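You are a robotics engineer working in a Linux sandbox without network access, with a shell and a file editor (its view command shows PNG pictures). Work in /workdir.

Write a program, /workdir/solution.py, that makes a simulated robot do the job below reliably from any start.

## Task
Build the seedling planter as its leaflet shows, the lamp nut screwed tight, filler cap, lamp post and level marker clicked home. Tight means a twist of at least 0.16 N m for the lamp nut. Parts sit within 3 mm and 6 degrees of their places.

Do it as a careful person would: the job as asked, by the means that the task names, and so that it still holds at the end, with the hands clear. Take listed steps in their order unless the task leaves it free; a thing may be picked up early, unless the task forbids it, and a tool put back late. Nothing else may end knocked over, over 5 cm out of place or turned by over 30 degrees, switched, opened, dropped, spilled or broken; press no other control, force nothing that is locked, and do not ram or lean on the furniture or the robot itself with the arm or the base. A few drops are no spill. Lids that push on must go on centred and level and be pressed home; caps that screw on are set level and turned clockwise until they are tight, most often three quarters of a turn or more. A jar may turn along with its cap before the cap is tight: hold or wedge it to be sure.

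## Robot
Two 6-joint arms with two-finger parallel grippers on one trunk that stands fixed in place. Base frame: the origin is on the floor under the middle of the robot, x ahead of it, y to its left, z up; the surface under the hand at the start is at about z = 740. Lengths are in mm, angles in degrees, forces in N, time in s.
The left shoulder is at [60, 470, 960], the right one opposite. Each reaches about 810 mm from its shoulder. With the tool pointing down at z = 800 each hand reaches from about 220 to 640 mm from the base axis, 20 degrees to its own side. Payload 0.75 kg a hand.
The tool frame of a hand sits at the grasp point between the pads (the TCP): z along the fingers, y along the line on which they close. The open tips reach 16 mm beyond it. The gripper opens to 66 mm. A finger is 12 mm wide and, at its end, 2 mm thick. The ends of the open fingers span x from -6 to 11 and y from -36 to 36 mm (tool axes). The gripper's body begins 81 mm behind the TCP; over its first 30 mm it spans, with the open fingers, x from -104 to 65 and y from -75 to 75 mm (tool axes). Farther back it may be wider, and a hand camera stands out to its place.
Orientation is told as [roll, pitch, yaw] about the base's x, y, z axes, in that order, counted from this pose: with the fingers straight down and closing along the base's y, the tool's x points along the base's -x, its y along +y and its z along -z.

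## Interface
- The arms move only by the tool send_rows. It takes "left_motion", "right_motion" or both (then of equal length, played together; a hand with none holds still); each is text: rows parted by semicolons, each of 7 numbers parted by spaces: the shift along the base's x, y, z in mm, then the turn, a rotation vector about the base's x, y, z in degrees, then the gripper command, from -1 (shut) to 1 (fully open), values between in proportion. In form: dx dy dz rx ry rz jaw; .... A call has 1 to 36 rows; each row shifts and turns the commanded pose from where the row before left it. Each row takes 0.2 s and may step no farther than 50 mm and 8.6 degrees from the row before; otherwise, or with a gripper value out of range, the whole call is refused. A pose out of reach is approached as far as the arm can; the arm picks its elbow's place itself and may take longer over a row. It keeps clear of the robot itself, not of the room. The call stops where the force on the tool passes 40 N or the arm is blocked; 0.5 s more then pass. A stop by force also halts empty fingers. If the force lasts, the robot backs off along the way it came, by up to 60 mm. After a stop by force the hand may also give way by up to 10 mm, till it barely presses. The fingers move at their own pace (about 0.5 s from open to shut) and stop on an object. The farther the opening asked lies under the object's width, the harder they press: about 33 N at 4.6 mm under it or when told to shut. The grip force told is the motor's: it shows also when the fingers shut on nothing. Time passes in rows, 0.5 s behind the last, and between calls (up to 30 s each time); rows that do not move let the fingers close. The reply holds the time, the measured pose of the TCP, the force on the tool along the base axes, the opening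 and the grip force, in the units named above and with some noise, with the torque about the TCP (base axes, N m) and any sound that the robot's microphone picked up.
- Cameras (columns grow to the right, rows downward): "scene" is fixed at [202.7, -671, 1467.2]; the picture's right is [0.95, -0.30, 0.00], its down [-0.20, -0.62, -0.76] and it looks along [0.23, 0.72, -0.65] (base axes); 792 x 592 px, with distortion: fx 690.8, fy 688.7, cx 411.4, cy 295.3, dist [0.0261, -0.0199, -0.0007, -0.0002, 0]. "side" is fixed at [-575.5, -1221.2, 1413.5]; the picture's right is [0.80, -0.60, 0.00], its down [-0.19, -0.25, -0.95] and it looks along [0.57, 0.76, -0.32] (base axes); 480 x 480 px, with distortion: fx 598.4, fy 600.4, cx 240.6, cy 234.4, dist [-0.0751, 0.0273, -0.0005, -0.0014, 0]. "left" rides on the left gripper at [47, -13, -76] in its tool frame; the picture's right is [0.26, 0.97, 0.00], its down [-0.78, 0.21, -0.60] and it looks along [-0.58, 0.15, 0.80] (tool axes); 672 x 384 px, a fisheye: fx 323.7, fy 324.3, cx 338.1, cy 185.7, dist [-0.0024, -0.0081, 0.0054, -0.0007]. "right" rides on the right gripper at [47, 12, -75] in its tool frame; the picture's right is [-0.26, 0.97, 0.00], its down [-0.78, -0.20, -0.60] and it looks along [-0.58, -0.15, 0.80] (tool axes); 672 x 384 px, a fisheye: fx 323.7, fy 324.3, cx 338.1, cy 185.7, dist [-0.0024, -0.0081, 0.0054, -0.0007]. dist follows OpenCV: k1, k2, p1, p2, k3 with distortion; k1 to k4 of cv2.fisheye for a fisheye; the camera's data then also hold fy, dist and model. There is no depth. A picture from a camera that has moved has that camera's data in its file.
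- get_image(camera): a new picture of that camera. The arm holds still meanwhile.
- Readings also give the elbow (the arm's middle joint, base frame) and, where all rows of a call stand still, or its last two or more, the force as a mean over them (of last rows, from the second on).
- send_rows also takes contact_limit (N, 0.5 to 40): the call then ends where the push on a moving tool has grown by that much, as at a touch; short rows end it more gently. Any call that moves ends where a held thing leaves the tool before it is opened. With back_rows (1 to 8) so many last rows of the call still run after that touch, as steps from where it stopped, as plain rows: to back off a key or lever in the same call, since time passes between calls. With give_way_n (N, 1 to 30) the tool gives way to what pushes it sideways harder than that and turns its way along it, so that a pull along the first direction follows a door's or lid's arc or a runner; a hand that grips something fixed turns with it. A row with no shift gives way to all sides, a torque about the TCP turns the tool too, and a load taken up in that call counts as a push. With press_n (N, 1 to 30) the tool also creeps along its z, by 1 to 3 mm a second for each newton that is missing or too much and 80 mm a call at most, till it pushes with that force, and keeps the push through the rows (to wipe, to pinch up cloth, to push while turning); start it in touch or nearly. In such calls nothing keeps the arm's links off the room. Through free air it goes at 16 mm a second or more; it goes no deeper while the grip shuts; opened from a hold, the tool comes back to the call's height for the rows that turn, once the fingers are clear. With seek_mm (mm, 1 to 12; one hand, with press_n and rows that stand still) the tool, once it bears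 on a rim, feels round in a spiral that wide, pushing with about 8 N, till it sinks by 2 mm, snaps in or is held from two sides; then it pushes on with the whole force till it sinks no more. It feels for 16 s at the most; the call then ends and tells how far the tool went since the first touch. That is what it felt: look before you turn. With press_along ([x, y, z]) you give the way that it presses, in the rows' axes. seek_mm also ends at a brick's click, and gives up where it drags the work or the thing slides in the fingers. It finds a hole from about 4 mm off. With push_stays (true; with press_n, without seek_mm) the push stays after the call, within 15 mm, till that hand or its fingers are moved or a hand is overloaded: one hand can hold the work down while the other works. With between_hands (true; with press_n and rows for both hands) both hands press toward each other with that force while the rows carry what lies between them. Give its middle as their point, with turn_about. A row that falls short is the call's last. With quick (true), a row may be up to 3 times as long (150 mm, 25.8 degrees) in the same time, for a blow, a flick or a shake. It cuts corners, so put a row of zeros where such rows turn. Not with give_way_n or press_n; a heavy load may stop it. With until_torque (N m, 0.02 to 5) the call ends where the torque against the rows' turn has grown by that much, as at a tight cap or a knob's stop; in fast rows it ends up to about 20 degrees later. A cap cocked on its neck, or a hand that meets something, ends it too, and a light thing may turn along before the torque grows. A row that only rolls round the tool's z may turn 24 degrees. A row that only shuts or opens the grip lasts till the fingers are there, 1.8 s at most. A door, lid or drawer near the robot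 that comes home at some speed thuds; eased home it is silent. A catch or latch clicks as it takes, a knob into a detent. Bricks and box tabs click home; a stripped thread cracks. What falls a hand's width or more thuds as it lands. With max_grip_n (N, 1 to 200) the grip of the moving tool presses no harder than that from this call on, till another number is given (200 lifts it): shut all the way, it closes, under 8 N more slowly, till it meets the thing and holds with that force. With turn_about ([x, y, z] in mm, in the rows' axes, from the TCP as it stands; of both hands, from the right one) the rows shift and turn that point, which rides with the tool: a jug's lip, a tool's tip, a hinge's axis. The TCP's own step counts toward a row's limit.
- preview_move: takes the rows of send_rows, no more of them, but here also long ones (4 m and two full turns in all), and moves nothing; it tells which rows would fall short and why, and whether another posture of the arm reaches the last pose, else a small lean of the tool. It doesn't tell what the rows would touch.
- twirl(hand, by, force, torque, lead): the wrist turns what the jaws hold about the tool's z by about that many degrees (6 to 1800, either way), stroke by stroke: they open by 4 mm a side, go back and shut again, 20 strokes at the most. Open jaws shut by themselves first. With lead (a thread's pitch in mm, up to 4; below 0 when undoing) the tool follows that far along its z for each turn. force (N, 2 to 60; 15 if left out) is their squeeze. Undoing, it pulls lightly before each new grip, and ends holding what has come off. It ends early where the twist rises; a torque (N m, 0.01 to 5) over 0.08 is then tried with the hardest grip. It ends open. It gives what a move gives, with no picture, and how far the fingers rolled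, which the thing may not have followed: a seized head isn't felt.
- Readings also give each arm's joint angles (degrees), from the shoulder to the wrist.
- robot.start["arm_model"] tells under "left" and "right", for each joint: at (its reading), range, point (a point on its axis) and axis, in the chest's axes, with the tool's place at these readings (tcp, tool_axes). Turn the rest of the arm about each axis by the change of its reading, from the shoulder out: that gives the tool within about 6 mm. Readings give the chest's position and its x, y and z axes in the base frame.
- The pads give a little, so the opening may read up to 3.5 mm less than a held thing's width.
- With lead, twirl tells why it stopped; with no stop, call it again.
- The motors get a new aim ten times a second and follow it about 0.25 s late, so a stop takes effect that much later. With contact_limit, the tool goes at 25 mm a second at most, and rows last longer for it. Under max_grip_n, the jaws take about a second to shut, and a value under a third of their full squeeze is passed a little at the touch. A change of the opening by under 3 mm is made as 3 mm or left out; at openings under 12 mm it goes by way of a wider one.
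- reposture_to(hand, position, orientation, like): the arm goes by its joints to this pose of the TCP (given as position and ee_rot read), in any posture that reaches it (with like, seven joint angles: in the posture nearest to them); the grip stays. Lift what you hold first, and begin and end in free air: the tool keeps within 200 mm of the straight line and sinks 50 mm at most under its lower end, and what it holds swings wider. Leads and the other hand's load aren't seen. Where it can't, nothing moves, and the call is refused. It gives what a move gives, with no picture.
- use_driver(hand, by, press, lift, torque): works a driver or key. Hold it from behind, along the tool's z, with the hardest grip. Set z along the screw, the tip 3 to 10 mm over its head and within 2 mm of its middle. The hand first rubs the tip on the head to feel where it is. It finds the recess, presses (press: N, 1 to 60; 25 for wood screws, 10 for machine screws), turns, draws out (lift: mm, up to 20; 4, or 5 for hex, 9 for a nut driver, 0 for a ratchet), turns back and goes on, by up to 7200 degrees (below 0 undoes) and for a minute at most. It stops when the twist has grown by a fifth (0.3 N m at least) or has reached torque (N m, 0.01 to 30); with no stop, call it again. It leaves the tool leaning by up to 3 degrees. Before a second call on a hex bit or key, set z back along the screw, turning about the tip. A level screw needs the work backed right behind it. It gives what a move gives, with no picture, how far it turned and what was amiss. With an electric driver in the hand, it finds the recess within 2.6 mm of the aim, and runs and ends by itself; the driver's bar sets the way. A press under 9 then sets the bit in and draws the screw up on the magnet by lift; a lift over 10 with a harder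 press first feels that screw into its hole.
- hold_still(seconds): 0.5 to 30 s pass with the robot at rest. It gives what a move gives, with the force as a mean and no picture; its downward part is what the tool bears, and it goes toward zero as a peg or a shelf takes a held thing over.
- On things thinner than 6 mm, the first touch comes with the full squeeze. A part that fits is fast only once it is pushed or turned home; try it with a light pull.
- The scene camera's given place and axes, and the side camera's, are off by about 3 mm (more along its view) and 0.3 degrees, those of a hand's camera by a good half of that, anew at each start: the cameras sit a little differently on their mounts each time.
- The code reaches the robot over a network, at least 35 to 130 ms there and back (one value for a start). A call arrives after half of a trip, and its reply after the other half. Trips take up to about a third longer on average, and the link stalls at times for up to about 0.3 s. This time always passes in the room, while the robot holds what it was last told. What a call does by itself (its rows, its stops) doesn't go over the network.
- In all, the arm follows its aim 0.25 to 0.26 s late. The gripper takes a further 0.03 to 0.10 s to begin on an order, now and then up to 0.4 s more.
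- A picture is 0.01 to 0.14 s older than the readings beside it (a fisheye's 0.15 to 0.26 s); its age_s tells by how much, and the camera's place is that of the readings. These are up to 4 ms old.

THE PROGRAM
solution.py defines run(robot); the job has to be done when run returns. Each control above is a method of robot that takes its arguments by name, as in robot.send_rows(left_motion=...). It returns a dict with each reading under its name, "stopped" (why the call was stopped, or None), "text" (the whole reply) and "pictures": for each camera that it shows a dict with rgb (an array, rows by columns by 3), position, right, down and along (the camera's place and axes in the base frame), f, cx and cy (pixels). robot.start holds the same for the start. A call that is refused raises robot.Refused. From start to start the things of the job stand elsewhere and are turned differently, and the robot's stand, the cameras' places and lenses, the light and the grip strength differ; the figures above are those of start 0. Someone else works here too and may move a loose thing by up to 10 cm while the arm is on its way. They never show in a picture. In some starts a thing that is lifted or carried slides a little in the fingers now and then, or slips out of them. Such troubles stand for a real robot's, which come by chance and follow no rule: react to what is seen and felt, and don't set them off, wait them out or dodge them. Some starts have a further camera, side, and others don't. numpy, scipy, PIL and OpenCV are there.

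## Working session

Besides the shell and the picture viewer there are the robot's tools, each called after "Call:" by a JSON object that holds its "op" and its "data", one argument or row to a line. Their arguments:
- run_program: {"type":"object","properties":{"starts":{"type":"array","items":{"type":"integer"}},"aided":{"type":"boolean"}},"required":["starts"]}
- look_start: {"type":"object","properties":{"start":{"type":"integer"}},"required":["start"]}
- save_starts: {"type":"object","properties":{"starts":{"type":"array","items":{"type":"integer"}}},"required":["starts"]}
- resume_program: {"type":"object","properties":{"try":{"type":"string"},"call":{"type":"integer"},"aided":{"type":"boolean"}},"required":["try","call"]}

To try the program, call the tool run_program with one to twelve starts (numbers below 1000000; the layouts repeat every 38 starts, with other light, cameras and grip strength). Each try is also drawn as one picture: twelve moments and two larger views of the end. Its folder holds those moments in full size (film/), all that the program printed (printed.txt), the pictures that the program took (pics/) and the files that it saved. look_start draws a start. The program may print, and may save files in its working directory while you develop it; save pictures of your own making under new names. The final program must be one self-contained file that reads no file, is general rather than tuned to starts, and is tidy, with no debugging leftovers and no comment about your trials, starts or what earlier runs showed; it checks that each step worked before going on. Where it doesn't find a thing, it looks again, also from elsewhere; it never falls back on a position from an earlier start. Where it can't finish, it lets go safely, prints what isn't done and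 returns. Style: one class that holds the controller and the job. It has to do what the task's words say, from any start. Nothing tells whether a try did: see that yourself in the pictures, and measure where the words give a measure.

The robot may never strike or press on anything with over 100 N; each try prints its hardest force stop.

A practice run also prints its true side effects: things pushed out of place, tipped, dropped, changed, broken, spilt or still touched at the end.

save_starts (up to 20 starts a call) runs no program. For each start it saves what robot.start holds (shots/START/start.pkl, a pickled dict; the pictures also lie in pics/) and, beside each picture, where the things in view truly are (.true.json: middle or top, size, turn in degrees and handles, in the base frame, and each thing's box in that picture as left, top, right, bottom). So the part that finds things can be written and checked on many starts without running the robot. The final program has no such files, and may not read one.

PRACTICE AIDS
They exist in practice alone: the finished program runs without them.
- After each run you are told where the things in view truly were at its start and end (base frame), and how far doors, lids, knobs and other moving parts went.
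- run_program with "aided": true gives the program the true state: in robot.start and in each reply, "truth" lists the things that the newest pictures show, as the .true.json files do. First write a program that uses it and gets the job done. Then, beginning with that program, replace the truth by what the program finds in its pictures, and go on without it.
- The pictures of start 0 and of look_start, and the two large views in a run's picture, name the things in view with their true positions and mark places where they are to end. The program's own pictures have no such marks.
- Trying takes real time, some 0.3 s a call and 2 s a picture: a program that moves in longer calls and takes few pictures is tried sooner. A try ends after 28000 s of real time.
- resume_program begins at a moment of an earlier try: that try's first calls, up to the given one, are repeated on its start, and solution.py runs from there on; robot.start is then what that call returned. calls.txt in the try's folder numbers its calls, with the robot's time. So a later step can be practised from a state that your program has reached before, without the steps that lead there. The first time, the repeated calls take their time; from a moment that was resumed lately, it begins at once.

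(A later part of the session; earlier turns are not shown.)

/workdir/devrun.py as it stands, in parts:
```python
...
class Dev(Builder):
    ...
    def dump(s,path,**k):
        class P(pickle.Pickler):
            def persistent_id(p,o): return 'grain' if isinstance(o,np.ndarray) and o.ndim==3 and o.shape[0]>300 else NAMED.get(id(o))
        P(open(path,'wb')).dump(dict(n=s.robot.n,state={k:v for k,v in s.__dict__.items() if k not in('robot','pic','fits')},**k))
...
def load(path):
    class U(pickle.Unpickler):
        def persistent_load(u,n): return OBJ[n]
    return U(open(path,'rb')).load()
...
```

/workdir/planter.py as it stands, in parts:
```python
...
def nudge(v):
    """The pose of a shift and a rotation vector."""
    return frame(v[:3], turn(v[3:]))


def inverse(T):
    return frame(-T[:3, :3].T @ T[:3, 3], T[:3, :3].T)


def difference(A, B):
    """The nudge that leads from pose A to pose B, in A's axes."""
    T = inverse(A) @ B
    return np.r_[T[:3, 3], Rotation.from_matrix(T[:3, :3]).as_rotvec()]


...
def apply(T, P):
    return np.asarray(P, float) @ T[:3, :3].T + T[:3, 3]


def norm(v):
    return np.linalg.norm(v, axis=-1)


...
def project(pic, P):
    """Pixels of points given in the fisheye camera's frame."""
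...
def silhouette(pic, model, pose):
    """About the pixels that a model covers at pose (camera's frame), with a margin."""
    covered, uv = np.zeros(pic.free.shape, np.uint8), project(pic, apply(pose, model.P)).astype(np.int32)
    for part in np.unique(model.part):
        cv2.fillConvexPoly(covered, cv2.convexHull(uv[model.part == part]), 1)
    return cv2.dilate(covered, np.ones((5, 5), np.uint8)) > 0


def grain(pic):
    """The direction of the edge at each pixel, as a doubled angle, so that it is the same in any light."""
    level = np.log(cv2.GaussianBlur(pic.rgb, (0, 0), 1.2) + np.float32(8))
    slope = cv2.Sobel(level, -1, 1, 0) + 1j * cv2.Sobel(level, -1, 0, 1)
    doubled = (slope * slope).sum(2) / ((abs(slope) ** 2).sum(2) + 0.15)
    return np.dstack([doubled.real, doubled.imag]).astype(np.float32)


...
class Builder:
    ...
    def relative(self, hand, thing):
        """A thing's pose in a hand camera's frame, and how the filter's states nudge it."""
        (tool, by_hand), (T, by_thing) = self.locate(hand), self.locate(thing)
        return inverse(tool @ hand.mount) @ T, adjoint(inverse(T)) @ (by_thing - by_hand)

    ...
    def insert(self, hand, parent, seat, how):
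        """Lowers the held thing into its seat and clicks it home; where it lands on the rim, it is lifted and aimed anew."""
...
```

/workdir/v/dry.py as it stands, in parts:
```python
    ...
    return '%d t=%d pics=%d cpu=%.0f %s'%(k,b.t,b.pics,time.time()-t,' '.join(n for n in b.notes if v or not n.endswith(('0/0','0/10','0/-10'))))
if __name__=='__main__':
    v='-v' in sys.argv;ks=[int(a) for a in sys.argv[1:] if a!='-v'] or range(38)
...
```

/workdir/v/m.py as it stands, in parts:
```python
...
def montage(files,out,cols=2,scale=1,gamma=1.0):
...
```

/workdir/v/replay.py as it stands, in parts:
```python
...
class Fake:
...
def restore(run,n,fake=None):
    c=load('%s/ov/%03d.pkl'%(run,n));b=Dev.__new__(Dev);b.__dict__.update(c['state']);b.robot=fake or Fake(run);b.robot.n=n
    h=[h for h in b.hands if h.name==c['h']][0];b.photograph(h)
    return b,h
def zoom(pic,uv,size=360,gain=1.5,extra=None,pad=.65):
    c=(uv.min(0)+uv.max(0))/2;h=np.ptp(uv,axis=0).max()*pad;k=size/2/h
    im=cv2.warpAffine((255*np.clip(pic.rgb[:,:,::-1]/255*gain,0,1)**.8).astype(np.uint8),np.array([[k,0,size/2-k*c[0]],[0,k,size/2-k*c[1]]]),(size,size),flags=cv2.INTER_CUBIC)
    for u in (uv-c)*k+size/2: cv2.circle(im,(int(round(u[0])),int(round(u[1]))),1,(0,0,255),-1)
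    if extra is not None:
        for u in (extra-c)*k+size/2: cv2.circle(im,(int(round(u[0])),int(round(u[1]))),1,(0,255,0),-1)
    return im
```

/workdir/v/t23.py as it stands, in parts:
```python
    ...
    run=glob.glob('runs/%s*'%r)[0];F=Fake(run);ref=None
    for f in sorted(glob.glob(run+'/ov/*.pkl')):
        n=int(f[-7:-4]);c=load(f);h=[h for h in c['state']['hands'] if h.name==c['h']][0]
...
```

```bash
cd /workdir && awk '/^#4[6-9][0-9] |^#5[0-5][0-9] |Trouble: the post/' runs/034_start66/printed.txt | cut -c1-230
```

```text
#460    drive r 15 mv [-26.9  12.1  -6.7 -24.2  -3.9  42.9] err [ 0.03 -0.22  0.98 -0.08 -0.14  0.27] tcp [-2.9 -1.4 -3.3] 
#461  look r dome[0.88/0.42/74] d=[ 0.2 -0.5  0.   0.  -0.   0. ]
#462    drive r 4 mv [-1.1  4.7 -4.7 -2.2 -1.7  0.3] err [ 0.08  0.3  -0.82 -0.18  0.32  0.11] tcp [1.5 1.  1.6] 
#463    drive r 4 mv [-0.7  3.2 -2.8 -1.2 -1.  -0. ] err [-0.   -0.33  0.3   0.33 -0.07  0.19] tcp [-0.5  0.7  1.4] 
#464    drive r 1 mv [-0.1  0.9 -1.  -0.5  0.  -0.2] err [ 0.06 -0.56  0.83 -0.25 -0.57  0.23] tcp [0.  0.8 2.1] 
#465    drive r 1 mv [-0.1  0.6 -0.8  0.3  0.6 -0.2] err [ 0.06 -0.16  0.12 -0.13 -0.32 -0.14] tcp [0.7 1.3 1.5] 
#466    drive r 1 mv [-0.1  0.2 -0.1  0.1  0.3  0.1] err [ 0.08 -0.03 -0.14 -0.12 -0.11 -0.2 ] tcp [0.7 1.3 1.5] 
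#467    drive r 1 mv [-0.1  0.   0.1  0.1  0.1  0.2] err [ 0.14 -0.   -0.06 -0.4  -0.11 -0.36] tcp [0.5 1.2 1.1] 
#468  grip 0 gap 45.4 F 7.5
#469    drive r 3 mv [ 0.  -2.5  0.7  0.7  1.4 -1.3] err [-0.12 -0.    0.05  0.17  0.04  0.11] tcp [-0.1 -1.1 -0.6] C F[22.3, 13.0, -8.8] gap 45.4
#470  look r dome[0.98/0.73/65] d=[ 0.3  0.2  1.5 -0.6 -1.4 -0. ]
#471    drive r 17 mv [ 27.2 -10.4   5.7   8.5  -5.3 -20.7] err [-0.13  0.35 -0.25  0.6   0.1  -0.65] tcp [-0.1 -0.2 -3.2] 
#472  look r dome[] d=[-0.2  0.1  0.1 -0.   0.  -0.1] deck[0.97/0.90/33] d=[ 0.2  0.1 -0.2 -0.   0.   0.2]
#473    drive r 4 mv [ -1.1  -4.8  12.   -1.2 -12.    6. ] err [-0.07  0.09 -0.02 -0.49  0.24  0.55] tcp [ 1.3 -1.8 -0.8] 
#474    drive r 1 mv [ 0.1 -0.1  0.   0.5 -0.2 -0.6] err [ 0.06 -0.1   0.13 -0.09  0.   -0.13] tcp [-0.6  0.1  0.4] 
#475    drive r 12 mv [  1.2   6.5 -10.1   0.1   9.4  -3.8] err [ 0.2   0.24 -0.88 -0.04  0.28 -0.11] tcp [-0.2  3.1  2.7] C F[-13.9, -20.3, 3.4] gap 45.0
#476  look r dome[] d=[ 0.1 -0.  -0.1  0.  -0.   0. ] deck[1.00/0.95/29] d=[0.2 0.  0.1 0.1 0.1 0.1]
#476  miss dome [-1.   1.9 -1.6  0.1  0.6 -0.1]
#477    drive r 4 mv [-0.1 -0.   1.1 -0.3 -0.8  0.5] err [ 0.1  -0.09 -0.51 -0.27  0.04  0.32] tcp [0.9 2.2 4.7] C F[16.2, 22.3, -3.6] gap 45.0
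#477  miss dome [ 0.1  0.9 -1.9  0.1  0.  -0.2]
#478  grip 54 gap 54.0 F 0.1
#479    drive r 5 mv [ 1.2 -7.   5.4  3.1  3.8 -1.5] err [-0.02  0.33 -0.66  0.15  0.01 -0.13] tcp [1.  1.8 0.4] C F[14.7, 21.5, -4.2] gap 54.0
#480  look r dome[0.64/0.25/74] d=[-0.3 -0.8  0.3  0.4 -0.4 -0. ] deck[1.00/0.90/62] d=[-0.1 -0.1 -0.1 -0.   0.1 -0. ]
#480  miss dome [-0.2 -0.7  0.3  0.5 -0.5  0. ]
#480 CHECKPOINT fit_in post t=783 real 1125
#480 PICK post (672.4,-309.4,739.6 y89.0 l0.1) right cost 1.9 tilt 38 [  18.   38.  -21.  -16.   37. -148.]
#481    drive r 14 mv [-37.4 -20.   22.3  10.2 -10.7 -24.3] err [ 0.11 -0.02 -0.07  0.05 -0.2   0.05] tcp [0.4 1.6 1.1] 
#482  look r post[0.94/0.42/161] d=[-0.8 -0.4 -0.  -0.  -0.1 -0. ]
#483    drive r 4 mv [-0.8  3.7 -1.1 -1.7 -4.1  1.2] err [ 0.03  0.1   0.47 -0.22  0.06 -0.05] tcp [-2.  -0.8 -4.4] 
#484    drive r 4 mv [-0.3  2.6 -1.7 -1.2 -2.7  1.2] err [-0.05  0.03  0.    0.23 -0.29 -0.23] tcp [0.6 0.4 0.1] 
#485    drive r 1 mv [ 0.   0.4 -0.2 -0.5 -0.1  0.4] err [-0.05  0.06 -0.08  0.62  0.1  -0.53] tcp [-0.3  0.6 -0.7] 
#486  grip 0 gap 15.1 F 33.3
#487    drive r 5 mv [ 0.  -2.2 -3.6  2.2  5.5 -2.9] err [ 0.03 -0.19  0.32 -0.25 -0.43  0.39] tcp [0.  0.  0.8] C F[1.2, 0.8, -8.2] gap 15.1
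#488  look r post[0.65/0.54/46] d=[-0.6  3.8  0.1  0.9  0.1  0.1]
#489    drive r 15 mv [ 44.6 -13.2  15.6 -20.9  19.9  48.6] err [ 0.17  0.02  0.11 -0.28  0.02  0.38] tcp [-0.8  0.3 -0.4] 
#490  look r post[] d=[-1.1  0.7 -1.1  0.1  0.2 -0. ] trough[0.36/0.65/86] d=[-0.4  0.2  0.  -0.  -0.  -0.1] deck[1.00/0.97/73] d=[-0.3  0.   0.5 -0.  -0.  -0. ]
#491    drive r 4 mv [-5.2 -2.2  3.5  8.4 -7.1 -4.3] err [ 0.13  0.13 -0.16 -0.37  0.07  0.16] tcp [0.3 0.8 0.2] 
#492    drive r 1 mv [-0.1 -0.1  0.2  0.4 -0.1 -0.2] err [-0.13 -0.13  0.24  0.01 -0.35 -0.28] tcp [ 0.7 -0.5  0. ] 
#493    drive r 12 mv [ 5.2  3.9 -1.4 -9.1  4.8  6.8] err [-0.25 -0.86 -0.69 -1.13  0.14 -0.62] tcp [ 5.8  0.  13.8] C F[-2.5, -12.7, 7.3] gap 15.1
#494  look r post[] d=[-0.1 -0.  -0.1 -0.   0.   0. ] trough[0.47/0.62/87] d=[-0.2  0.1  0.  -0.  -0.  -0. ] deck[1.00/0.99/71] d=[-0.  0.  0.  0. -0.  0.]
#494  miss post [-0.8 -7.2 34.5 -1.   0.1  0.4]
#495    drive r 2 mv [ 0.2 -0.7 -1.9  2.   2.5 -1.9] err [-0.08  0.02 -0.17  0.13 -0.23  0.09] tcp [0.8 1.  0.7] 
#496  look r post[] d=[ 0.1 -0.  -0.5  0.  -0.   0. ] trough[0.42/0.57/86] d=[ 0.1 -0.1  0.  -0.   0.  -0.1] deck[1.00/0.99/71] d=[ 0.2 -0.1  0.1  0.   0.  -0. ]
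#497    drive r 4 mv [ -1.4   8.2 -13.2   5.9   9.4  -9.8] err [ 0.    0.05  0.07  0.17 -0.01 -0.  ] tcp [-0.6  0.  -1.1] 
#498    drive r 1 mv [-0.  -0.1 -0.1 -0.2  0.   0. ] err [-0.34  0.05 -0.44  0.3   0.27 -0.57] tcp [ 2.2 -1.1  1.5] 
#499    drive r 1 mv [ 0.3 -0.1  0.4 -0.3 -0.3  0.6] err [-0.18  0.09 -0.3   0.12 -0.01 -0.03] tcp [1.6 0.1 0.8] 
#500    drive r 1 mv [ 0.2 -0.1  0.3 -0.1  0.   0. ] err [-0.11 -0.26  0.51  0.1  -0.3  -0.01] tcp [-0.1 -1.3 -0.5] 
#501    drive r 1 mv [ 0.1  0.3 -0.5 -0.1  0.3  0. ] err [-0.06 -0.26  0.38  0.01 -0.21  0.  ] tcp [-0.1 -1.   0.3] 
#502    drive r 12 mv [  1.6  -6.4  15.5  -6.9 -11.5  12.4] err [-0.35 -0.97 -0.56 -0.57  0.14 -0.46] tcp [ 4.9 -0.7 13. ] C F[8.6, 13.2, 5.5] gap 15.1
#503  look r post[0.49/0.51/43] d=[-0.1  0.7  0.6 -0.   0.   0.1] trough[0.40/0.69/88] d=[-0.   0.3  0.  -0.   0.  -0. ] deck[1.00/0.99/72] d=[ 0.1  0.3 -0.   0.  -0.   0. ]
#503  miss post [-0.5 -4.3 34.2 -0.6 -0.2  0.1]
#504    drive r 2 mv [ 0.2 -0.5 -2.   1.4  2.4 -2. ] err [ 0.03  0.09  0.09 -0.15 -0.09  0.07] tcp [ 0.1  0.  -1. ] 
#505  look r post[] d=[-0.   0.2 -0.1  0.   0.   0. ] trough[0.50/0.59/88] d=[-0.1 -0.1  0.  -0.  -0.  -0. ] deck[1.00/0.99/73] d=[-0.2 -0.1 -0.   0.  -0.  -0. ]
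#506    drive r 4 mv [ 4.5  4.2 -1.6 -8.   4.5  5. ] err [ 0.05 -0.21  0.32 -0.13 -0.27  0.26] tcp [-0.5 -0.1  0.3] 
#507    drive r 12 mv [-4.6 -2.5  3.7  7.4 -6.8 -2.8] err [ 0.12 -1.01 -0.4  -0.97  0.02 -0.06] tcp [ 2.3  1.5 13.2] C F[6.2, 13.2, 6.4] gap 15.1
#508  look r post[] d=[-0.2  0.1  0.1  0.   0.  -0. ] trough[0.40/0.66/88] d=[ 0.1  0.   0.  -0.   0.   0. ] deck[1.00/0.99/72] d=[ 0.1  0.  -0.   0.  -0.   0.1]
#508  miss post [ 1.7 -3.3 34.1 -0.8 -0.3  0.2]
#509    drive r 2 mv [-0.1 -0.6 -2.   1.8  2.5 -2.5] err [-0.05  0.18 -0.28 -0.23 -0.07  0.25] tcp [1.5 0.8 0.5] 
#510  look r post[] d=[ 0.2 -0.3 -0.1 -0.  -0.   0. ] trough[0.43/0.66/88] d=[ 0.2 -0.1  0.  -0.   0.  -0. ] deck[1.00/0.99/72] d=[ 0.2 -0.  -0.   0.   0.  -0. ]
#511    drive r 5 mv [  1.9  -5.4  14.  -10.2  -9.6  15.3] err [-0.04 -0.33  0.49 -0.17 -0.19 -0.06] tcp [-0.4 -1.7  0.2] 
#512    drive r 1 mv [ 0.   0.3 -0.5  0.2  0.2  0.1] err [-0.01 -0.29  0.46 -0.09 -0.15  0.08] tcp [-0.7 -1.5 -0.1] 
#513    drive r 1 mv [ 0.   0.3 -0.5  0.1  0.2 -0.1] err [-0.01  0.22 -0.22 -0.09 -0.06 -0.19] tcp [ 0.7  1.  -0.4] 
#514    drive r 1 mv [ 0.  -0.2  0.2  0.1  0.1  0.2] err [ 0.06  0.01 -0.18  0.12  0.09 -0.34] tcp [-0.3  0.7  0.7] 
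#515    drive r 12 mv [ -1.8   6.7 -11.    9.4   7.1 -12.6] err [-0.28 -0.66 -0.87 -0.66 -0.04 -0.45] tcp [ 5.4  1.4 12.3] C F[-5.3, -11.2, 6.6] gap 15.1
#516  look r post[] d=[-0.  -0.1  0.3 -0.   0.   0.1] trough[0.51/0.66/88] d=[-0.2  0.1  0.  -0.  -0.  -0. ] deck[1.00/0.99/74] d=[-0.2  0.1 -0.1  0.  -0.  -0. ]
#516  miss post [ 1.8 -5.8 33.2 -0.6 -0.3  0.3]
#517    drive r 2 mv [ 0.3 -0.9 -1.6  1.5  2.6 -2. ] err [ 0.16  0.14  0.07 -0.27 -0.18  0.28] tcp [-0.5  1.1 -1.1] 
#518  look r post[] d=[ 0.1  0.2 -0.1  0.1 -0.  -0. ] trough[0.51/0.65/88] d=[ 0. -0.  0. -0.  0.  0.] deck[1.00/0.99/73] d=[ 0.1  0.  -0.   0.   0.   0. ]
#519    drive r 4 mv [-5.2 -2.4  3.8  8.4 -7.  -4.2] err [ 0.12  0.02 -0.01 -0.08  0.13  0.25] tcp [-0.8  0.3 -0.1] 
#520    drive r 12 mv [ 4.9  3.8 -1.2 -9.   4.4  6.3] err [-0.44 -0.5  -0.89 -1.25  0.13 -0.82] tcp [ 7.8 -0.3 11.9] C F[-3.6, -12.6, 7.8] gap 15.1
#521  look r post[] d=[-0.4  0.2  0.   0.   0.  -0. ] trough[0.48/0.63/88] d=[ 0.1 -0.2  0.  -0.  -0.   0. ] deck[1.00/0.99/73] d=[ 0.1 -0.2 -0.   0.  -0.   0. ]
#521  miss post [-2.6 -9.4 32.8 -1.   0.4  0.3]
Trouble: the post does not go in.
#521 SET DOWN post (262.0,-100.0,735.0 y30.0 l0.0)
#522    drive r 15 mv [ 10.6  11.6 -11.5  13.4  40.3  54.5] err [ 0.18  0.12  0.39  0.12 -0.32  0.26] tcp [-1.7 -0.1 -2.9] 
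#523  look r post[] d=[ 0.1 -0.1  0.5 -0.1 -0.1 -0. ]
#524    drive r 4 mv [-0.2  1.4  1.3  0.2 -2.5  1.1] err [ 0.13 -0.28 -0.32 -0.05  0.62 -0.28] tcp [-0.9  0.3  4.2] C F[-0.7, 4.8, 12.3] gap 15.1
#525  grip 33 gap 33.1 F 0.0
#526    drive r 5 mv [ 1.5  0.3 -8.8  2.3  6.  -2.1] err [ 0.1   0.09  0.11 -0.06 -0.3   0.11] tcp [-0.3  0.7 -1.5] C F[-3.7, -10.7, 0.4] gap 33.1
#526 PICK post (261.1,-99.9,735.0 y30.1 l0.0) right cost 0.1 tilt 0 [ 59.  18.   4.   4.  67. 120.]
#527    drive r 28 mv [-15.  -22.3  24.6  25.5 -27.3 165. ] err [ 0.15 -0.39  0.28 -0.03 -0.43 -0.07] tcp [-0.8  0.6  1.5] 
#528  look r !post[0.28/0.37/105] d=[0. 0. 0. 0. 0. 0.]
Trouble: the post is not where it was.
#529    drive r 6 mv [ 6.6  6.3  0.1 -0.1 -5.9  7.1] err [ 0.06  0.33  0.18 -0.24 -0.22  0.06] tcp [ 0.1 -0.6 -3.5] 
#530  look r post[0.92/0.75/131] d=[ -1.9  15.7  12.8  68.5  68.1 -70.2] +post(252,-87)[0.92/0.75/131]
#530 PICK post (251.7,-87.3,747.8 y-60.2 l88.6) right cost 4.1 tilt 51 [  15.   39.   22.   62.   61. -148.]
#531    drive r 30 mv [ -55.    12.1   22.1   49.9   -5.5 -269.2] err [ 0.1   0.08 -0.44  0.23  0.32 -0.09] tcp [1.7 1.9 1.6] 
#532  look r post[0.94/0.74/111] d=[ 0.1  0.   0.1  0.  -0.1  0. ]
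#533    drive r 4 mv [ 2.   3.3  1.1  4.3 -1.6 -3.3] err [ 0.16  0.06  0.11 -0.12 -0.23 -0.1 ] tcp [-1.1  0.2 -1.3] 
#534    drive r 4 mv [ 1.4  2.4 -0.   3.4 -0.4 -2.2] err [-0.05 -0.21  0.04 -0.06 -0.1  -0.18] tcp [ 0.8 -0.4  0.9] 
#535    drive r 1 mv [ 0.3  0.6 -0.1  0.6  0.  -0.2] err [ 0.06  0.05 -0.02 -0.08 -0.07 -0.15] tcp [-0.3  0.1 -0.6] 
#536  grip 0 gap 15.1 F 32.6
#537    drive r 6 mv [  9.3 -15.8   4.  -15.1 -10.   23.1] err [ 0.01  0.24  0.04  0.47 -0.06 -0.22] tcp [-0.3  0.8 -1.1] C F[10.2, 2.6, -7.3] gap 15.1
#538    drive r 6 mv [ 13.4  -9.   -3.1 -24.7  -0.7  32.7] err [ 0.04  0.1   0.12  0.06 -0.09  0.17] tcp [-0.7 -0.1 -1.1] C F[0.7, 0.8, -8.1] gap 15.1
#539    drive r 6 mv [ 14.8   0.4  -9.7 -22.2  11.3  28. ] err [ 0.04  0.3  -0.1   0.03 -0.2   0.16] tcp [ 0.3  1.  -1.6] C F[-6.4, -9.5, -1.0] gap 15.1
#540    drive r 6 mv [ 12.8   8.7 -15.2 -13.8  18.6  15.9] err [-0.13 -0.03  0.02  0.16 -0.27 -0.3 ] tcp [ 0.6  0.5 -0.2] C F[-4.9, -12.9, -2.2] gap 15.1
#541    drive r 5 mv [ 0.1 -2.9 -4.5  0.1  7.3 -1.9] err [-0.09  0.23  0.35  0.34 -0.41  0.2 ] tcp [-0.6 -0.2 -3.7] C F[0.7, 1.2, -8.7] gap 15.1
#542  look r post[0.89/0.64/44] d=[-4.5 -2.6 -0.  -0.4  1.5  0.1]
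#543    drive r 14 mv [ -2.6   0.7  -2.5 -23.5 -24.8 -49.2] err [-0.03  0.13 -0.45  0.    0.28  0.08] tcp [0.9 0.6 1.4] 
#544  look r post[] d=[-0.2  0.4  0.  -0.   0.1 -0. ] trough[0.44/0.70/87] d=[ 0.  0.  0. -0.  0.  0.] deck[1.00/0.99/72] d=[ 0.1  0.   0.1 -0.   0.   0. ]
#545    drive r 4 mv [-5.  -2.5  4.5  8.  -7.6 -3.8] err [ 0.08  0.36  0.12 -0.24  0.13  0.24] tcp [-0.4 -0.6 -3.9] 
#546    drive r 1 mv [-0.1 -0.4 -0.1  0.2 -0.1 -0.2] err [ 0.08  0.37 -0.31  0.07  0.18  0.18] tcp [-0.2  1.2 -1.7] 
#547    drive r 1 mv [-0.1 -0.4  0.3 -0.1 -0.2 -0.2] err [-0.    0.27 -0.28 -0.04  0.17 -0.24] tcp [ 0.6  0.5 -0.8] 
#548    drive r 12 mv [ 5.   3.6 -1.  -8.9  4.4  6.6] err [-0.18 -0.21  0.3  -0.2  -0.2   0.15] tcp [ 1.3 -1.7  0.5] C F[-5.1, -13.2, -0.8] gap 15.1
#549  look r post[] d=[-0.  -0.  -0.2 -0.   0.  -0. ] trough[0.54/0.66/93] d=[ 0.   0.   0.  -0.   0.   0.1] deck[1.00/0.99/73] d=[ 0.1  0.   0.   0.  -0.   0.1]
#549  miss post [-1.5 -3.7 20.7 -0.5  0.5 -0.3]
#550    drive r 4 mv [ 0.2  1.8  2.3 -1.7 -3.1  3.2] err [ 0.19 -0.16 -0.44 -0.69  0.31 -0.07] tcp [1.1 1.7 5.1] C F[1.1, 3.8, 9.7] gap 15.1
#551    drive r 1 mv [ 0.   1.   0.5  0.8  0.1 -0. ] err [ 0.11 -0.91 -0.51 -1.01  0.1   0.29] tcp [ 2.8  2.5 12.8] C F[2.7, 0.5, 11.8] gap 15.1
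#552    drive r 1 mv [-0.1  1.7  0.9  1.7 -0.  -0.3] err [ 0.   -1.6  -0.89 -1.57 -0.06 -0.04] tcp [ 6.2  4.5 22.1] C F[-4.2, -5.9, 16.7] gap 15.1
#553    drive r 1 mv [ 0. -0.  0.  0. -0.  0.] err [-0.01 -0.01 -0.03  0.02  0.02 -0.04] tcp [0.1 0.  0.2] C F[-4.9, -7.8, 4.8] gap 15.1
#554  grip 25 gap 24.8 F 0.0
#555    drive r 5 mv [ 2.3 -4.2 -1.6  5.8  6.1 -4.5] err [ 0.1  -0.19  0.63 -0.31 -0.43  0.52] tcp [-0.9 -0.7 -1.4] C F[1.3, 3.3, -6.6] gap 24.8
#556  look r post[0.89/0.74/81] d=[-0.  -0.6  0.3  0.1  0.  -0.1] trough[0.43/0.69/85] d=[-0.  -0.2  0.  -0.  -0.   0.1] deck[1.00/0.90/62] d=[-0.1 -0.2  0.  -0.  -0.   0.1]
#556  miss post [ 0.1 -0.4  0.3  0.1  0.  -0.1]
#556 CHECKPOINT fit_in head t=907 real 1417
#556 PICK head (487.8,-294.9,739.3 y166.5 l0.0) right cost 0.1 tilt 0 [ 22.  41.  -2.   4.  51. -54.]
#557    drive r 24 mv [-43.4  13.7   1.3  38.2  -4.7  44.5] err [-0.26 -0.28  0.24  0.27  0.08 -0.21] tcp [-0.3 -1.7  1.3] 
#558  look r head[0.99/0.72/144] d=[ 0.   0.5 -0.   0.  -0.  -0.1]
#559    drive r 4 mv [ 0.2  3.4  0.5 -0.2 -3.7  0.1] err [-0.03  0.15  0.02  0.18  0.17 -0.08] tcp [-1.2 -0.2 -1.3] 
```

```bash
cd /workdir && cat v/zo.py | head -40; G=1.5 P=1.6 S=420 python v/zo.py 034_start58 333:plug 335:plug 341:plug 345:plug 353:plug 355:plug
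```

```text
"""zo.py run n:name[@seat index] ... zoom with model points drawn, hidden ones too"""
import sys;sys.path.insert(0,'/workdir')
from v.replay import *
import v.m as M
run=glob.glob('runs/%s*'%sys.argv[1])[0];F=Fake(run);out=[];size=int(os.environ.get('S',600))
for a in sys.argv[2:]:
    n,name,*k=a.split(':');b,h=restore(run,int(n),F)
    t=b.all(name)[int(k[0])] if k else h.held if h.held and h.held.name==name else min([t for t in b.all(name) if t.base is not None],key=lambda t:norm(b.relative(h,t)[0][:3,3]))
    pose=b.relative(h,t)[0];c=contour(t.model,inverse(pose)[:3,3]);uv=project(b.pic,apply(pose,c.P[c.seen]))
    im=zoom(b.pic,uv,size,float(os.environ.get('G',1.3)),pad=float(os.environ.get('P',.8)));cv2.putText(im,a,(5,15),0,.5,(0,255,255));out.append(im)
M.montage(out,'v/a.png',min(len(out),1500//size))
```

View /workdir/v/a.png

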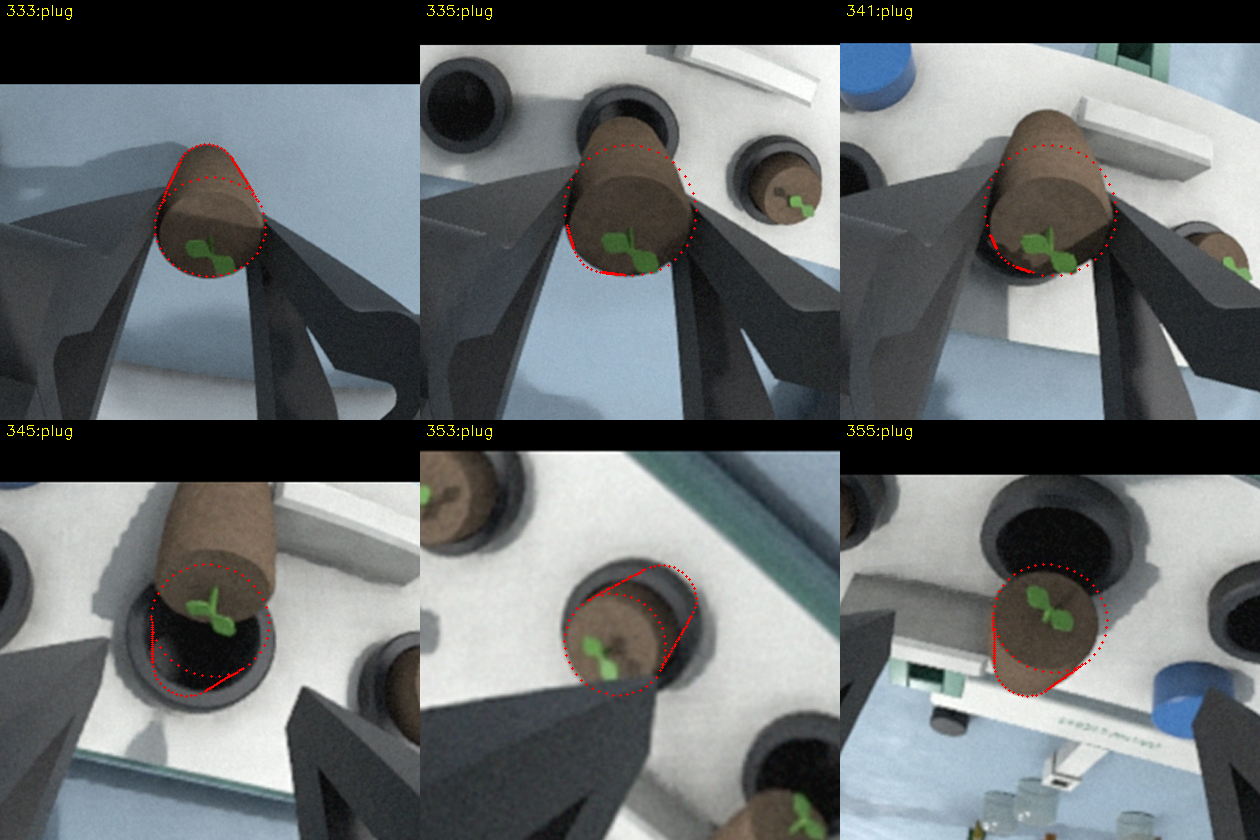

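```bash
cd /workdir && cat v/replay.py; G=1.6 P=1.0 S=480 python v/zo.py 034_start66 482:post 488:post 490:post 494:post 523:post 544:post
```

```text
"""offline re-look: usage run call... ; uses saved state before/after"""
import sys;sys.path.insert(0,'/workdir')
from devrun import *
import glob
from PIL import Image
class Fake:
    def __init__(s,run):
        s.run=run;s.log={l['n']:l for l in pickle.load(open(run+'/log.pkl','rb'))};s.n=0
        files=sorted([f for f in glob.glob(run+'/pics/*.png') if 'left' in f or 'right' in f],key=lambda f:int(os.path.basename(f).split('_')[0]))
        calls=[n for n in sorted(s.log) if s.log[n]['name']=='get_image' and s.log[n]['kw']['camera'] in('left','right')]
        s.files=dict(zip(calls,files[-len(calls):]))
    def get_image(s,camera):
        l=s.log[s.n];p=dict(l['pic'][camera]);assert camera in s.files[s.n]
        p['rgb']=np.array(Image.open(s.files[s.n]).convert('RGB'));return {'pictures':{camera:p}}
def restore(run,n,fake=None):
    c=load('%s/ov/%03d.pkl'%(run,n));b=Dev.__new__(Dev);b.__dict__.update(c['state']);b.robot=fake or Fake(run);b.robot.n=n
    h=[h for h in b.hands if h.name==c['h']][0];b.photograph(h)
    return b,h
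def zoom(pic,uv,size=360,gain=1.5,extra=None,pad=.65):
    c=(uv.min(0)+uv.max(0))/2;h=np.ptp(uv,axis=0).max()*pad;k=size/2/h
    im=cv2.warpAffine((255*np.clip(pic.rgb[:,:,::-1]/255*gain,0,1)**.8).astype(np.uint8),np.array([[k,0,size/2-k*c[0]],[0,k,size/2-k*c[1]]]),(size,size),flags=cv2.INTER_CUBIC)
    for u in (uv-c)*k+size/2: cv2.circle(im,(int(round(u[0])),int(round(u[1]))),1,(0,0,255),-1)
    if extra is not None:
        for u in (extra-c)*k+size/2: cv2.circle(im,(int(round(u[0])),int(round(u[1]))),1,(0,255,0),-1)
    return im
```

View /workdir/v/a.png

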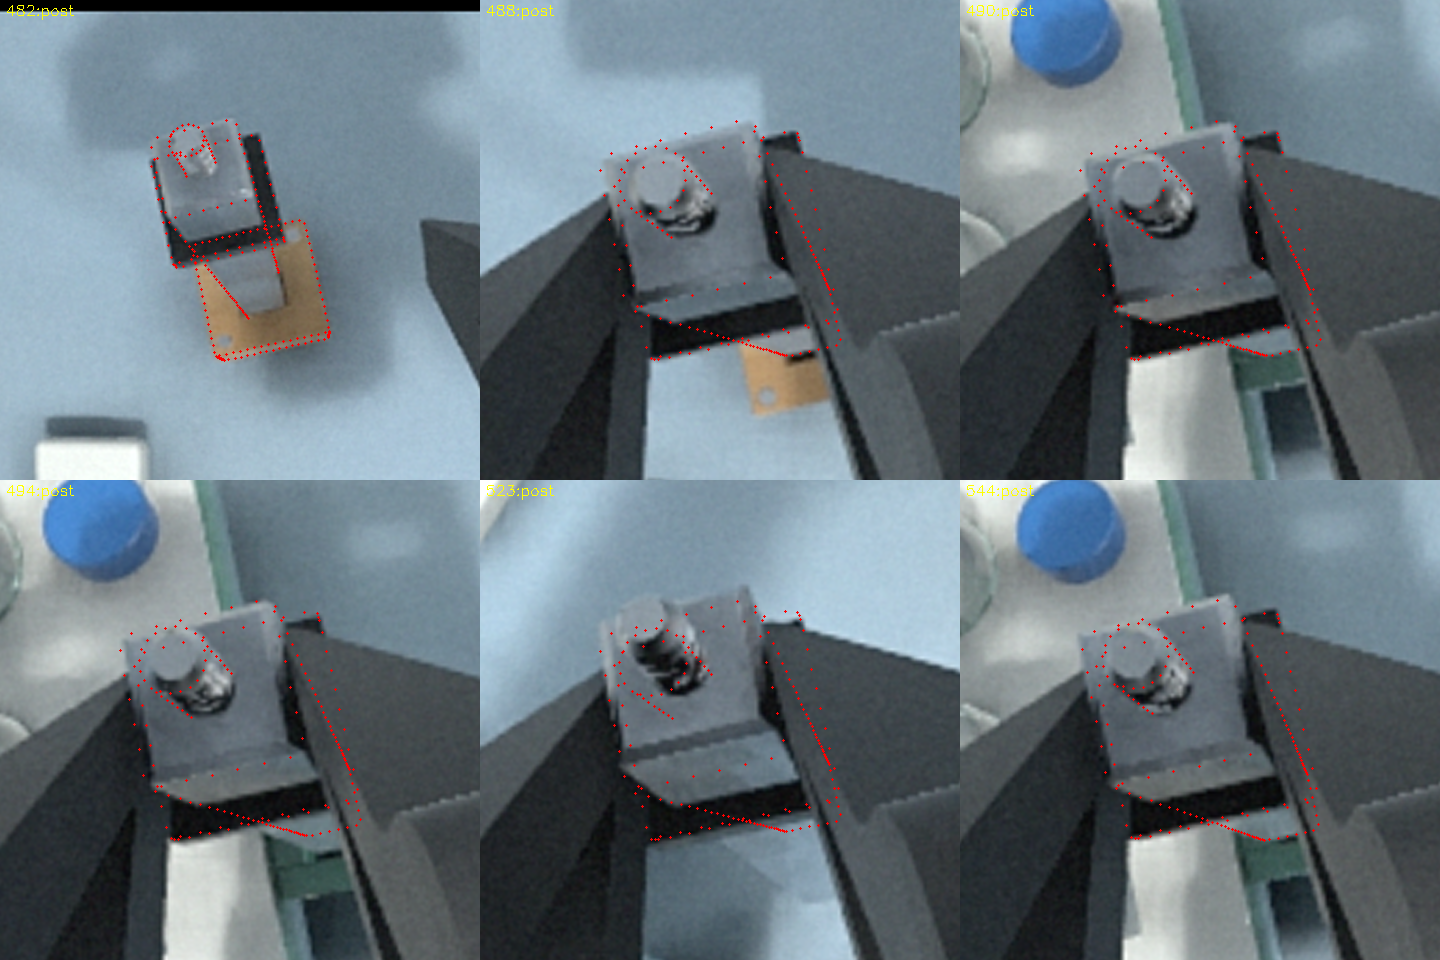

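```bash
cd /workdir && cat > v/t32.py <<'EOF'
import sys;sys.path.insert(0,'/workdir')
from v.replay import *
import v.m as M
run=glob.glob('runs/%s*'%sys.argv[1])[0];F=Fake(run);out=[]
for n in sys.argv[2:]:
    b,h=restore(run,int(n),F);t=b.the('post');tr=b.the('trough')
    P=b.relative(h,t)[0];T=b.relative(h,tr)[0]
    sq=lambda r,z,c=(0,0):np.vstack([np.linspace((c[0]+a*r,c[1]+b_*r,z),(c[0]+b_*r,c[1]-a*r,z),9) for a,b_ in QUADRANTS])
    foot=project(b.pic,apply(P,sq(7.95,5)));hole=project(b.pic,apply(T,np.vstack([sq(8.3,62,SOCKET),sq(17.7,62,SOCKET)])))
    im=zoom(b.pic,hole,360,1.7,extra=foot,pad=1.3);cv2.putText(im,n,(5,15),0,.5,(0,255,255));out.append(im)
M.montage(out,'v/a.png',4)
EOF
python v/t32.py 034_start66 490 494 496 503 505 508 510 516 518 521 544 549
```

```text
(no output)
```

View /workdir/v/a.png

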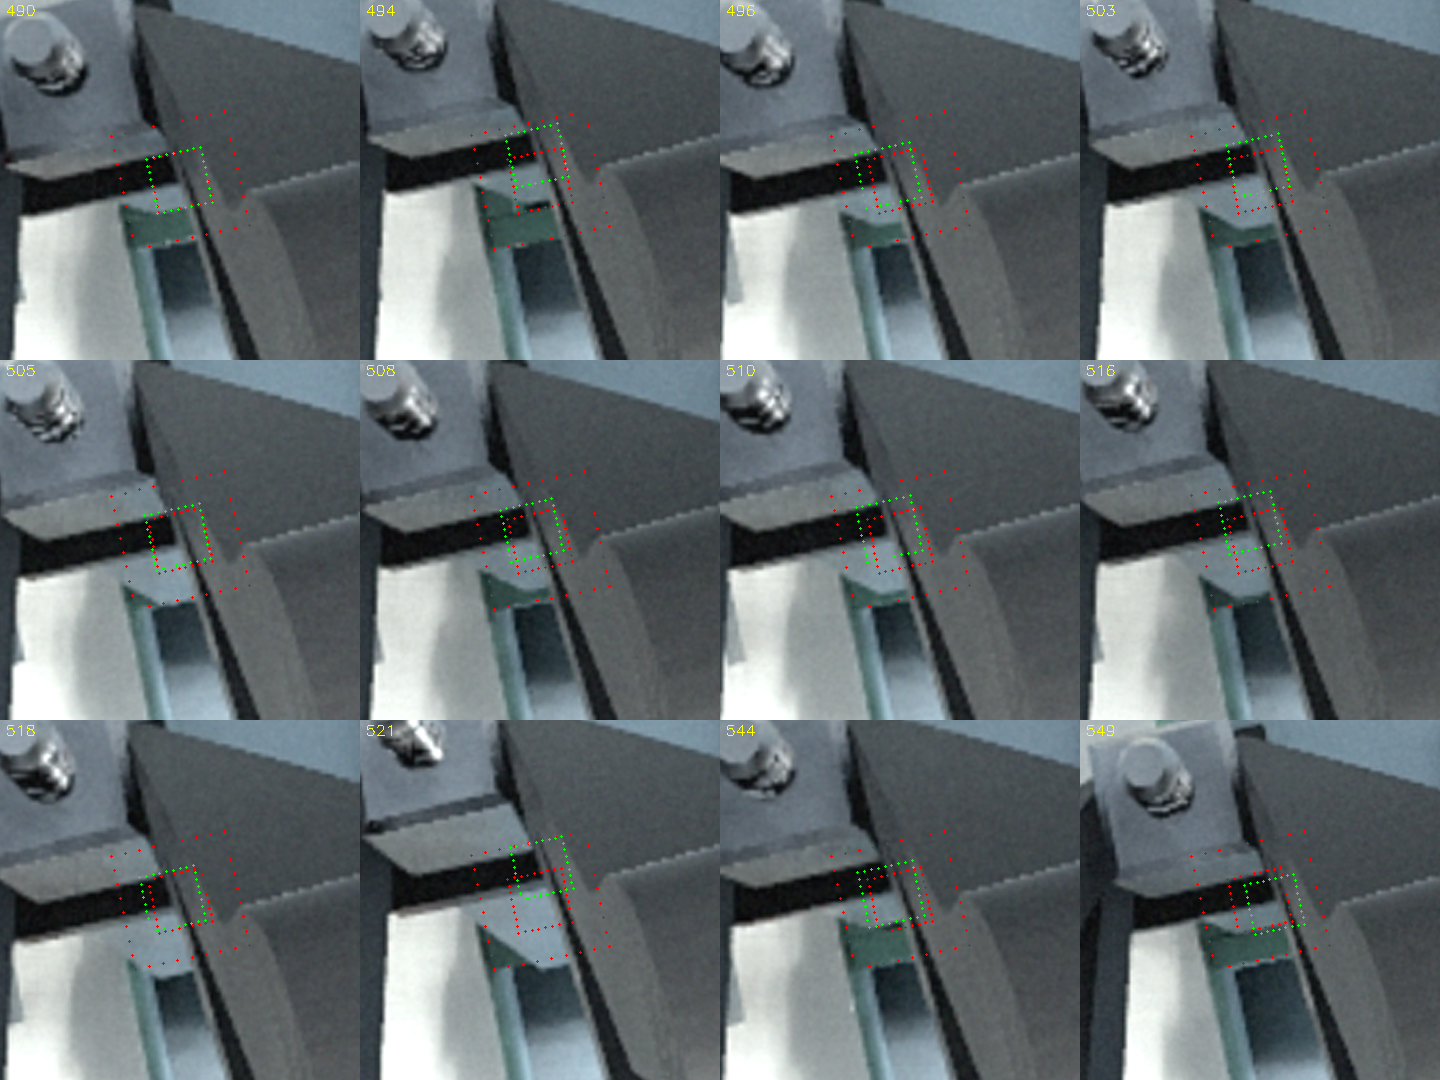

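```bash
cd /workdir && for f in runs/03[1-4]_*/printed.txt runs/02[3-9]*/printed.txt runs/030*/printed.txt; do n=$(grep -c "miss post" $f); [ $n -gt 0 ] && echo "$f: $(grep 'PICK post' $f | sed 's/.*tilt \([0-9]*\).*/t\1/' | tr '\n' ' ') $(grep 'miss post' $f | sed 's/.*miss post//' | tr -s ' ' | tr '\n' ' ')"; done; grep -A8 "SET DOWN post" runs/034_start41/printed.txt | cut -c1-200
```

```text
runs/032_start41/printed.txt: t45 t44 t44 t44   [-2.3 0.5 23.2 0.1 0.6 -0.3]  [-0.2 -0.3 0.1 0.4 0.5 0.2] 
runs/032_start47/printed.txt: t38   [ 0.8 -2.4 23.5 -0.3 0.2 -0.3]  [-0.1 -0.1 0.1 0.1 -0.1 -0. ] 
runs/033_start38/printed.txt: t38 t51   [13.5 2.9 48. 1.4 -2.2 -0. ]  [ 7.5 1.4 48.1 1.4 -1.5 0.1]  [ 3.1 2.2 48.3 1.3 -1.1 0.3]  [12.9 3.6 47.6 1.1 -2. 0.7]  [11.6 2.8 47.8 1.4 -1.7 0.2]  [-2.9 -0.3 20.5 -0.3 0.6 -0.2]  [-2.9 -1.4 20.8 -0.5 0.4 -0.2]  [-2.8 -1.9 20.2 -0.4 0.4 0.3]  [-3.8 -2.4 18.3 -0.9 0.7 -0. ]  [-3. -1.5 21.1 -0.2 0.7 0.2] 
runs/033_start58/printed.txt: t38   [-1.8 -1.9 20.9 -0.6 0.5 -0.1]  [-0.2 -0.1 0.2 0. 0.4 -0.1] 
runs/033_start66/printed.txt: t38   [-3.1 0.8 19.3 0.3 0.5 -0.2]  [-0.3 0.2 0.1 -0.1 0.1 -0.7] 
runs/034_start41/printed.txt: t30 t0   [ 2.6 -1.1 22.5 -0.2 -0.5 -0. ]  [-0.2 0.3 0.3 0.3 0. -0. ] 
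runs/034_start58/printed.txt: t38   [-1.7 -1.3 22.2 -0.3 0.5 -0.3]  [-0. 0. 0.1 0.1 0.3 -0.1] 
runs/034_start66/printed.txt: t38 t0 t51   [-0.8 -7.2 34.5 -1. 0.1 0.4]  [-0.5 -4.3 34.2 -0.6 -0.2 0.1]  [ 1.7 -3.3 34.1 -0.8 -0.3 0.2]  [ 1.8 -5.8 33.2 -0.6 -0.3 0.3]  [-2.6 -9.4 32.8 -1. 0.4 0.3]  [-1.5 -3.7 20.7 -0.5 0.5 -0.3]  [ 0.1 -0.4 0.3 0.1 0. -0.1] 
runs/034_start68/printed.txt: t38   [-3.3 0.3 20.9 0.4 0.5 -0.7]  [ 0. -0.1 0.3 0.2 0.2 -0.3] 
runs/028_start12/printed.txt: t38   [-3.3 -2.8 12.2 -0.5 0.9 -0.2]  [ 0.3 0.2 0.1 -0. 0.4 0.8] 
runs/030_start15/printed.txt: t45 t50   [ 8. -4. 31.6 -0.8 -1.5 -0.3]  [11.8 0.4 32.5 -0.7 -3.6 -0.2]  [ 1.7 -1.7 30.7 -0.7 -0.6 -0.1]  [-5.3 2. 13.6 0.5 1. 0.3]  [ 0.5 0.5 0.2 0.3 -0.5 0.5] 
#417 SET DOWN post (262.0,-300.0,735.0 y-90.5 l0.0)
#418    drive r 19 mv [ 35.7 -36.5  62.9  -5.4  27.9 128.3] err [-0.15  0.52 -0.2  -0.06  0.23 -0.05] tcp [ 0.8 -0.5 -1.4] 
#419  look r post[] d=[-0.   0.2  0.8  0.  -0.  -0.1]
#420    drive r 4 mv [ 0.2  1.8  2.1 -0.1 -4.3  1.2] err [ 0.15  0.03 -0.26 -0.45  0.69 -0.41] tcp [ 0.6 -0.6  2.1] C F[2.1, 4.9, 16.7] gap 15.0
#421  grip 33 gap 33.0 F 0.0
#422    drive r 5 mv [ 1.4 -2.2 -6.6  2.1  6.5 -1.4] err [-0.05 -0.49  0.35 -0.08 -0.19 -0.34] tcp [-0.2 -1.3  1.1] C F[0.7, -0.4, -8.1] gap 33.0
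#422 PICK dome (744.0,-278.8,740.1 y-0.0 l0.0) right cost 3.0 tilt 38 [ 14.  66. -45.  16.  34. 146.]
#424    drive r 36 mv [-44.1  50.2 -54.7  32.1 -50.6 181.4] err [ 0.08 -0.22  0.04  0.18  0.12 -0.07] tcp [-0.3  1.3  2.2] 
#425  look r dome[0.80/0.61/74] d=[ 0.5  0.1  0.   0.   0.  -0. ]
```

```bash
cd /workdir && cat > v/t33.py <<'EOF'
"""collect held-thing look pairs: v/held.pkl"""
import sys;sys.path.insert(0,'/workdir')
from v.replay import *
def one(run):
    F=Fake(run);out=[];first=None
    for f in sorted(glob.glob(run+'/ov/*.pkl')):
        n=int(f[-7:-4]);c=load(f);h=[h for h in c['state']['hands'] if h.name==c['h']][0]
        if not h.held or h.held.name=='trough': first=None;continue
        b,h=restore(run,n,F);t=h.held;now=grain(b.pic);k=[id(x) for x in b.things].index(id(t))
        base=t.base@nudge(b.x[t.slot])
        if first is None or first[0]!=k:
            shown=silhouette(b.pic,t.model,b.relative(h,t)[0])&b.pic.free
            first=(k,n,shown,now,base) if t.seen else None;continue
        r,c_=np.nonzero(first[2]);s=np.s_[max(r.min()-14,0):r.max()+14,max(c_.min()-14,0):c_.max()+14]
        out.append(dict(run=run[5:],n=n,n0=first[1],name=t.name,shown=first[2][s],before=first[3][s].astype(np.float16),now=now[s].astype(np.float16),
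                        d=difference(first[4],base)/D6,pinch=norm(apply(base@inverse(first[4]),PINCH)-PINCH)))
    return out
if __name__=='__main__':
    import multiprocessing as mp
    runs=sorted(glob.glob('runs/03[234]_*'))
    pickle.dump(sum(mp.Pool(2).map(one,runs,1),[]),open('v/held.pkl','wb'))
EOF
time OMP_NUM_THREADS=1 python v/t33.py; ls -la v/held.pkl
```

```text
-rw-r--r-- 1 agent agent 130673495 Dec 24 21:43 v/held.pkl
real	0m28.561s
user	0m45.278s
sys	0m2.360s
```

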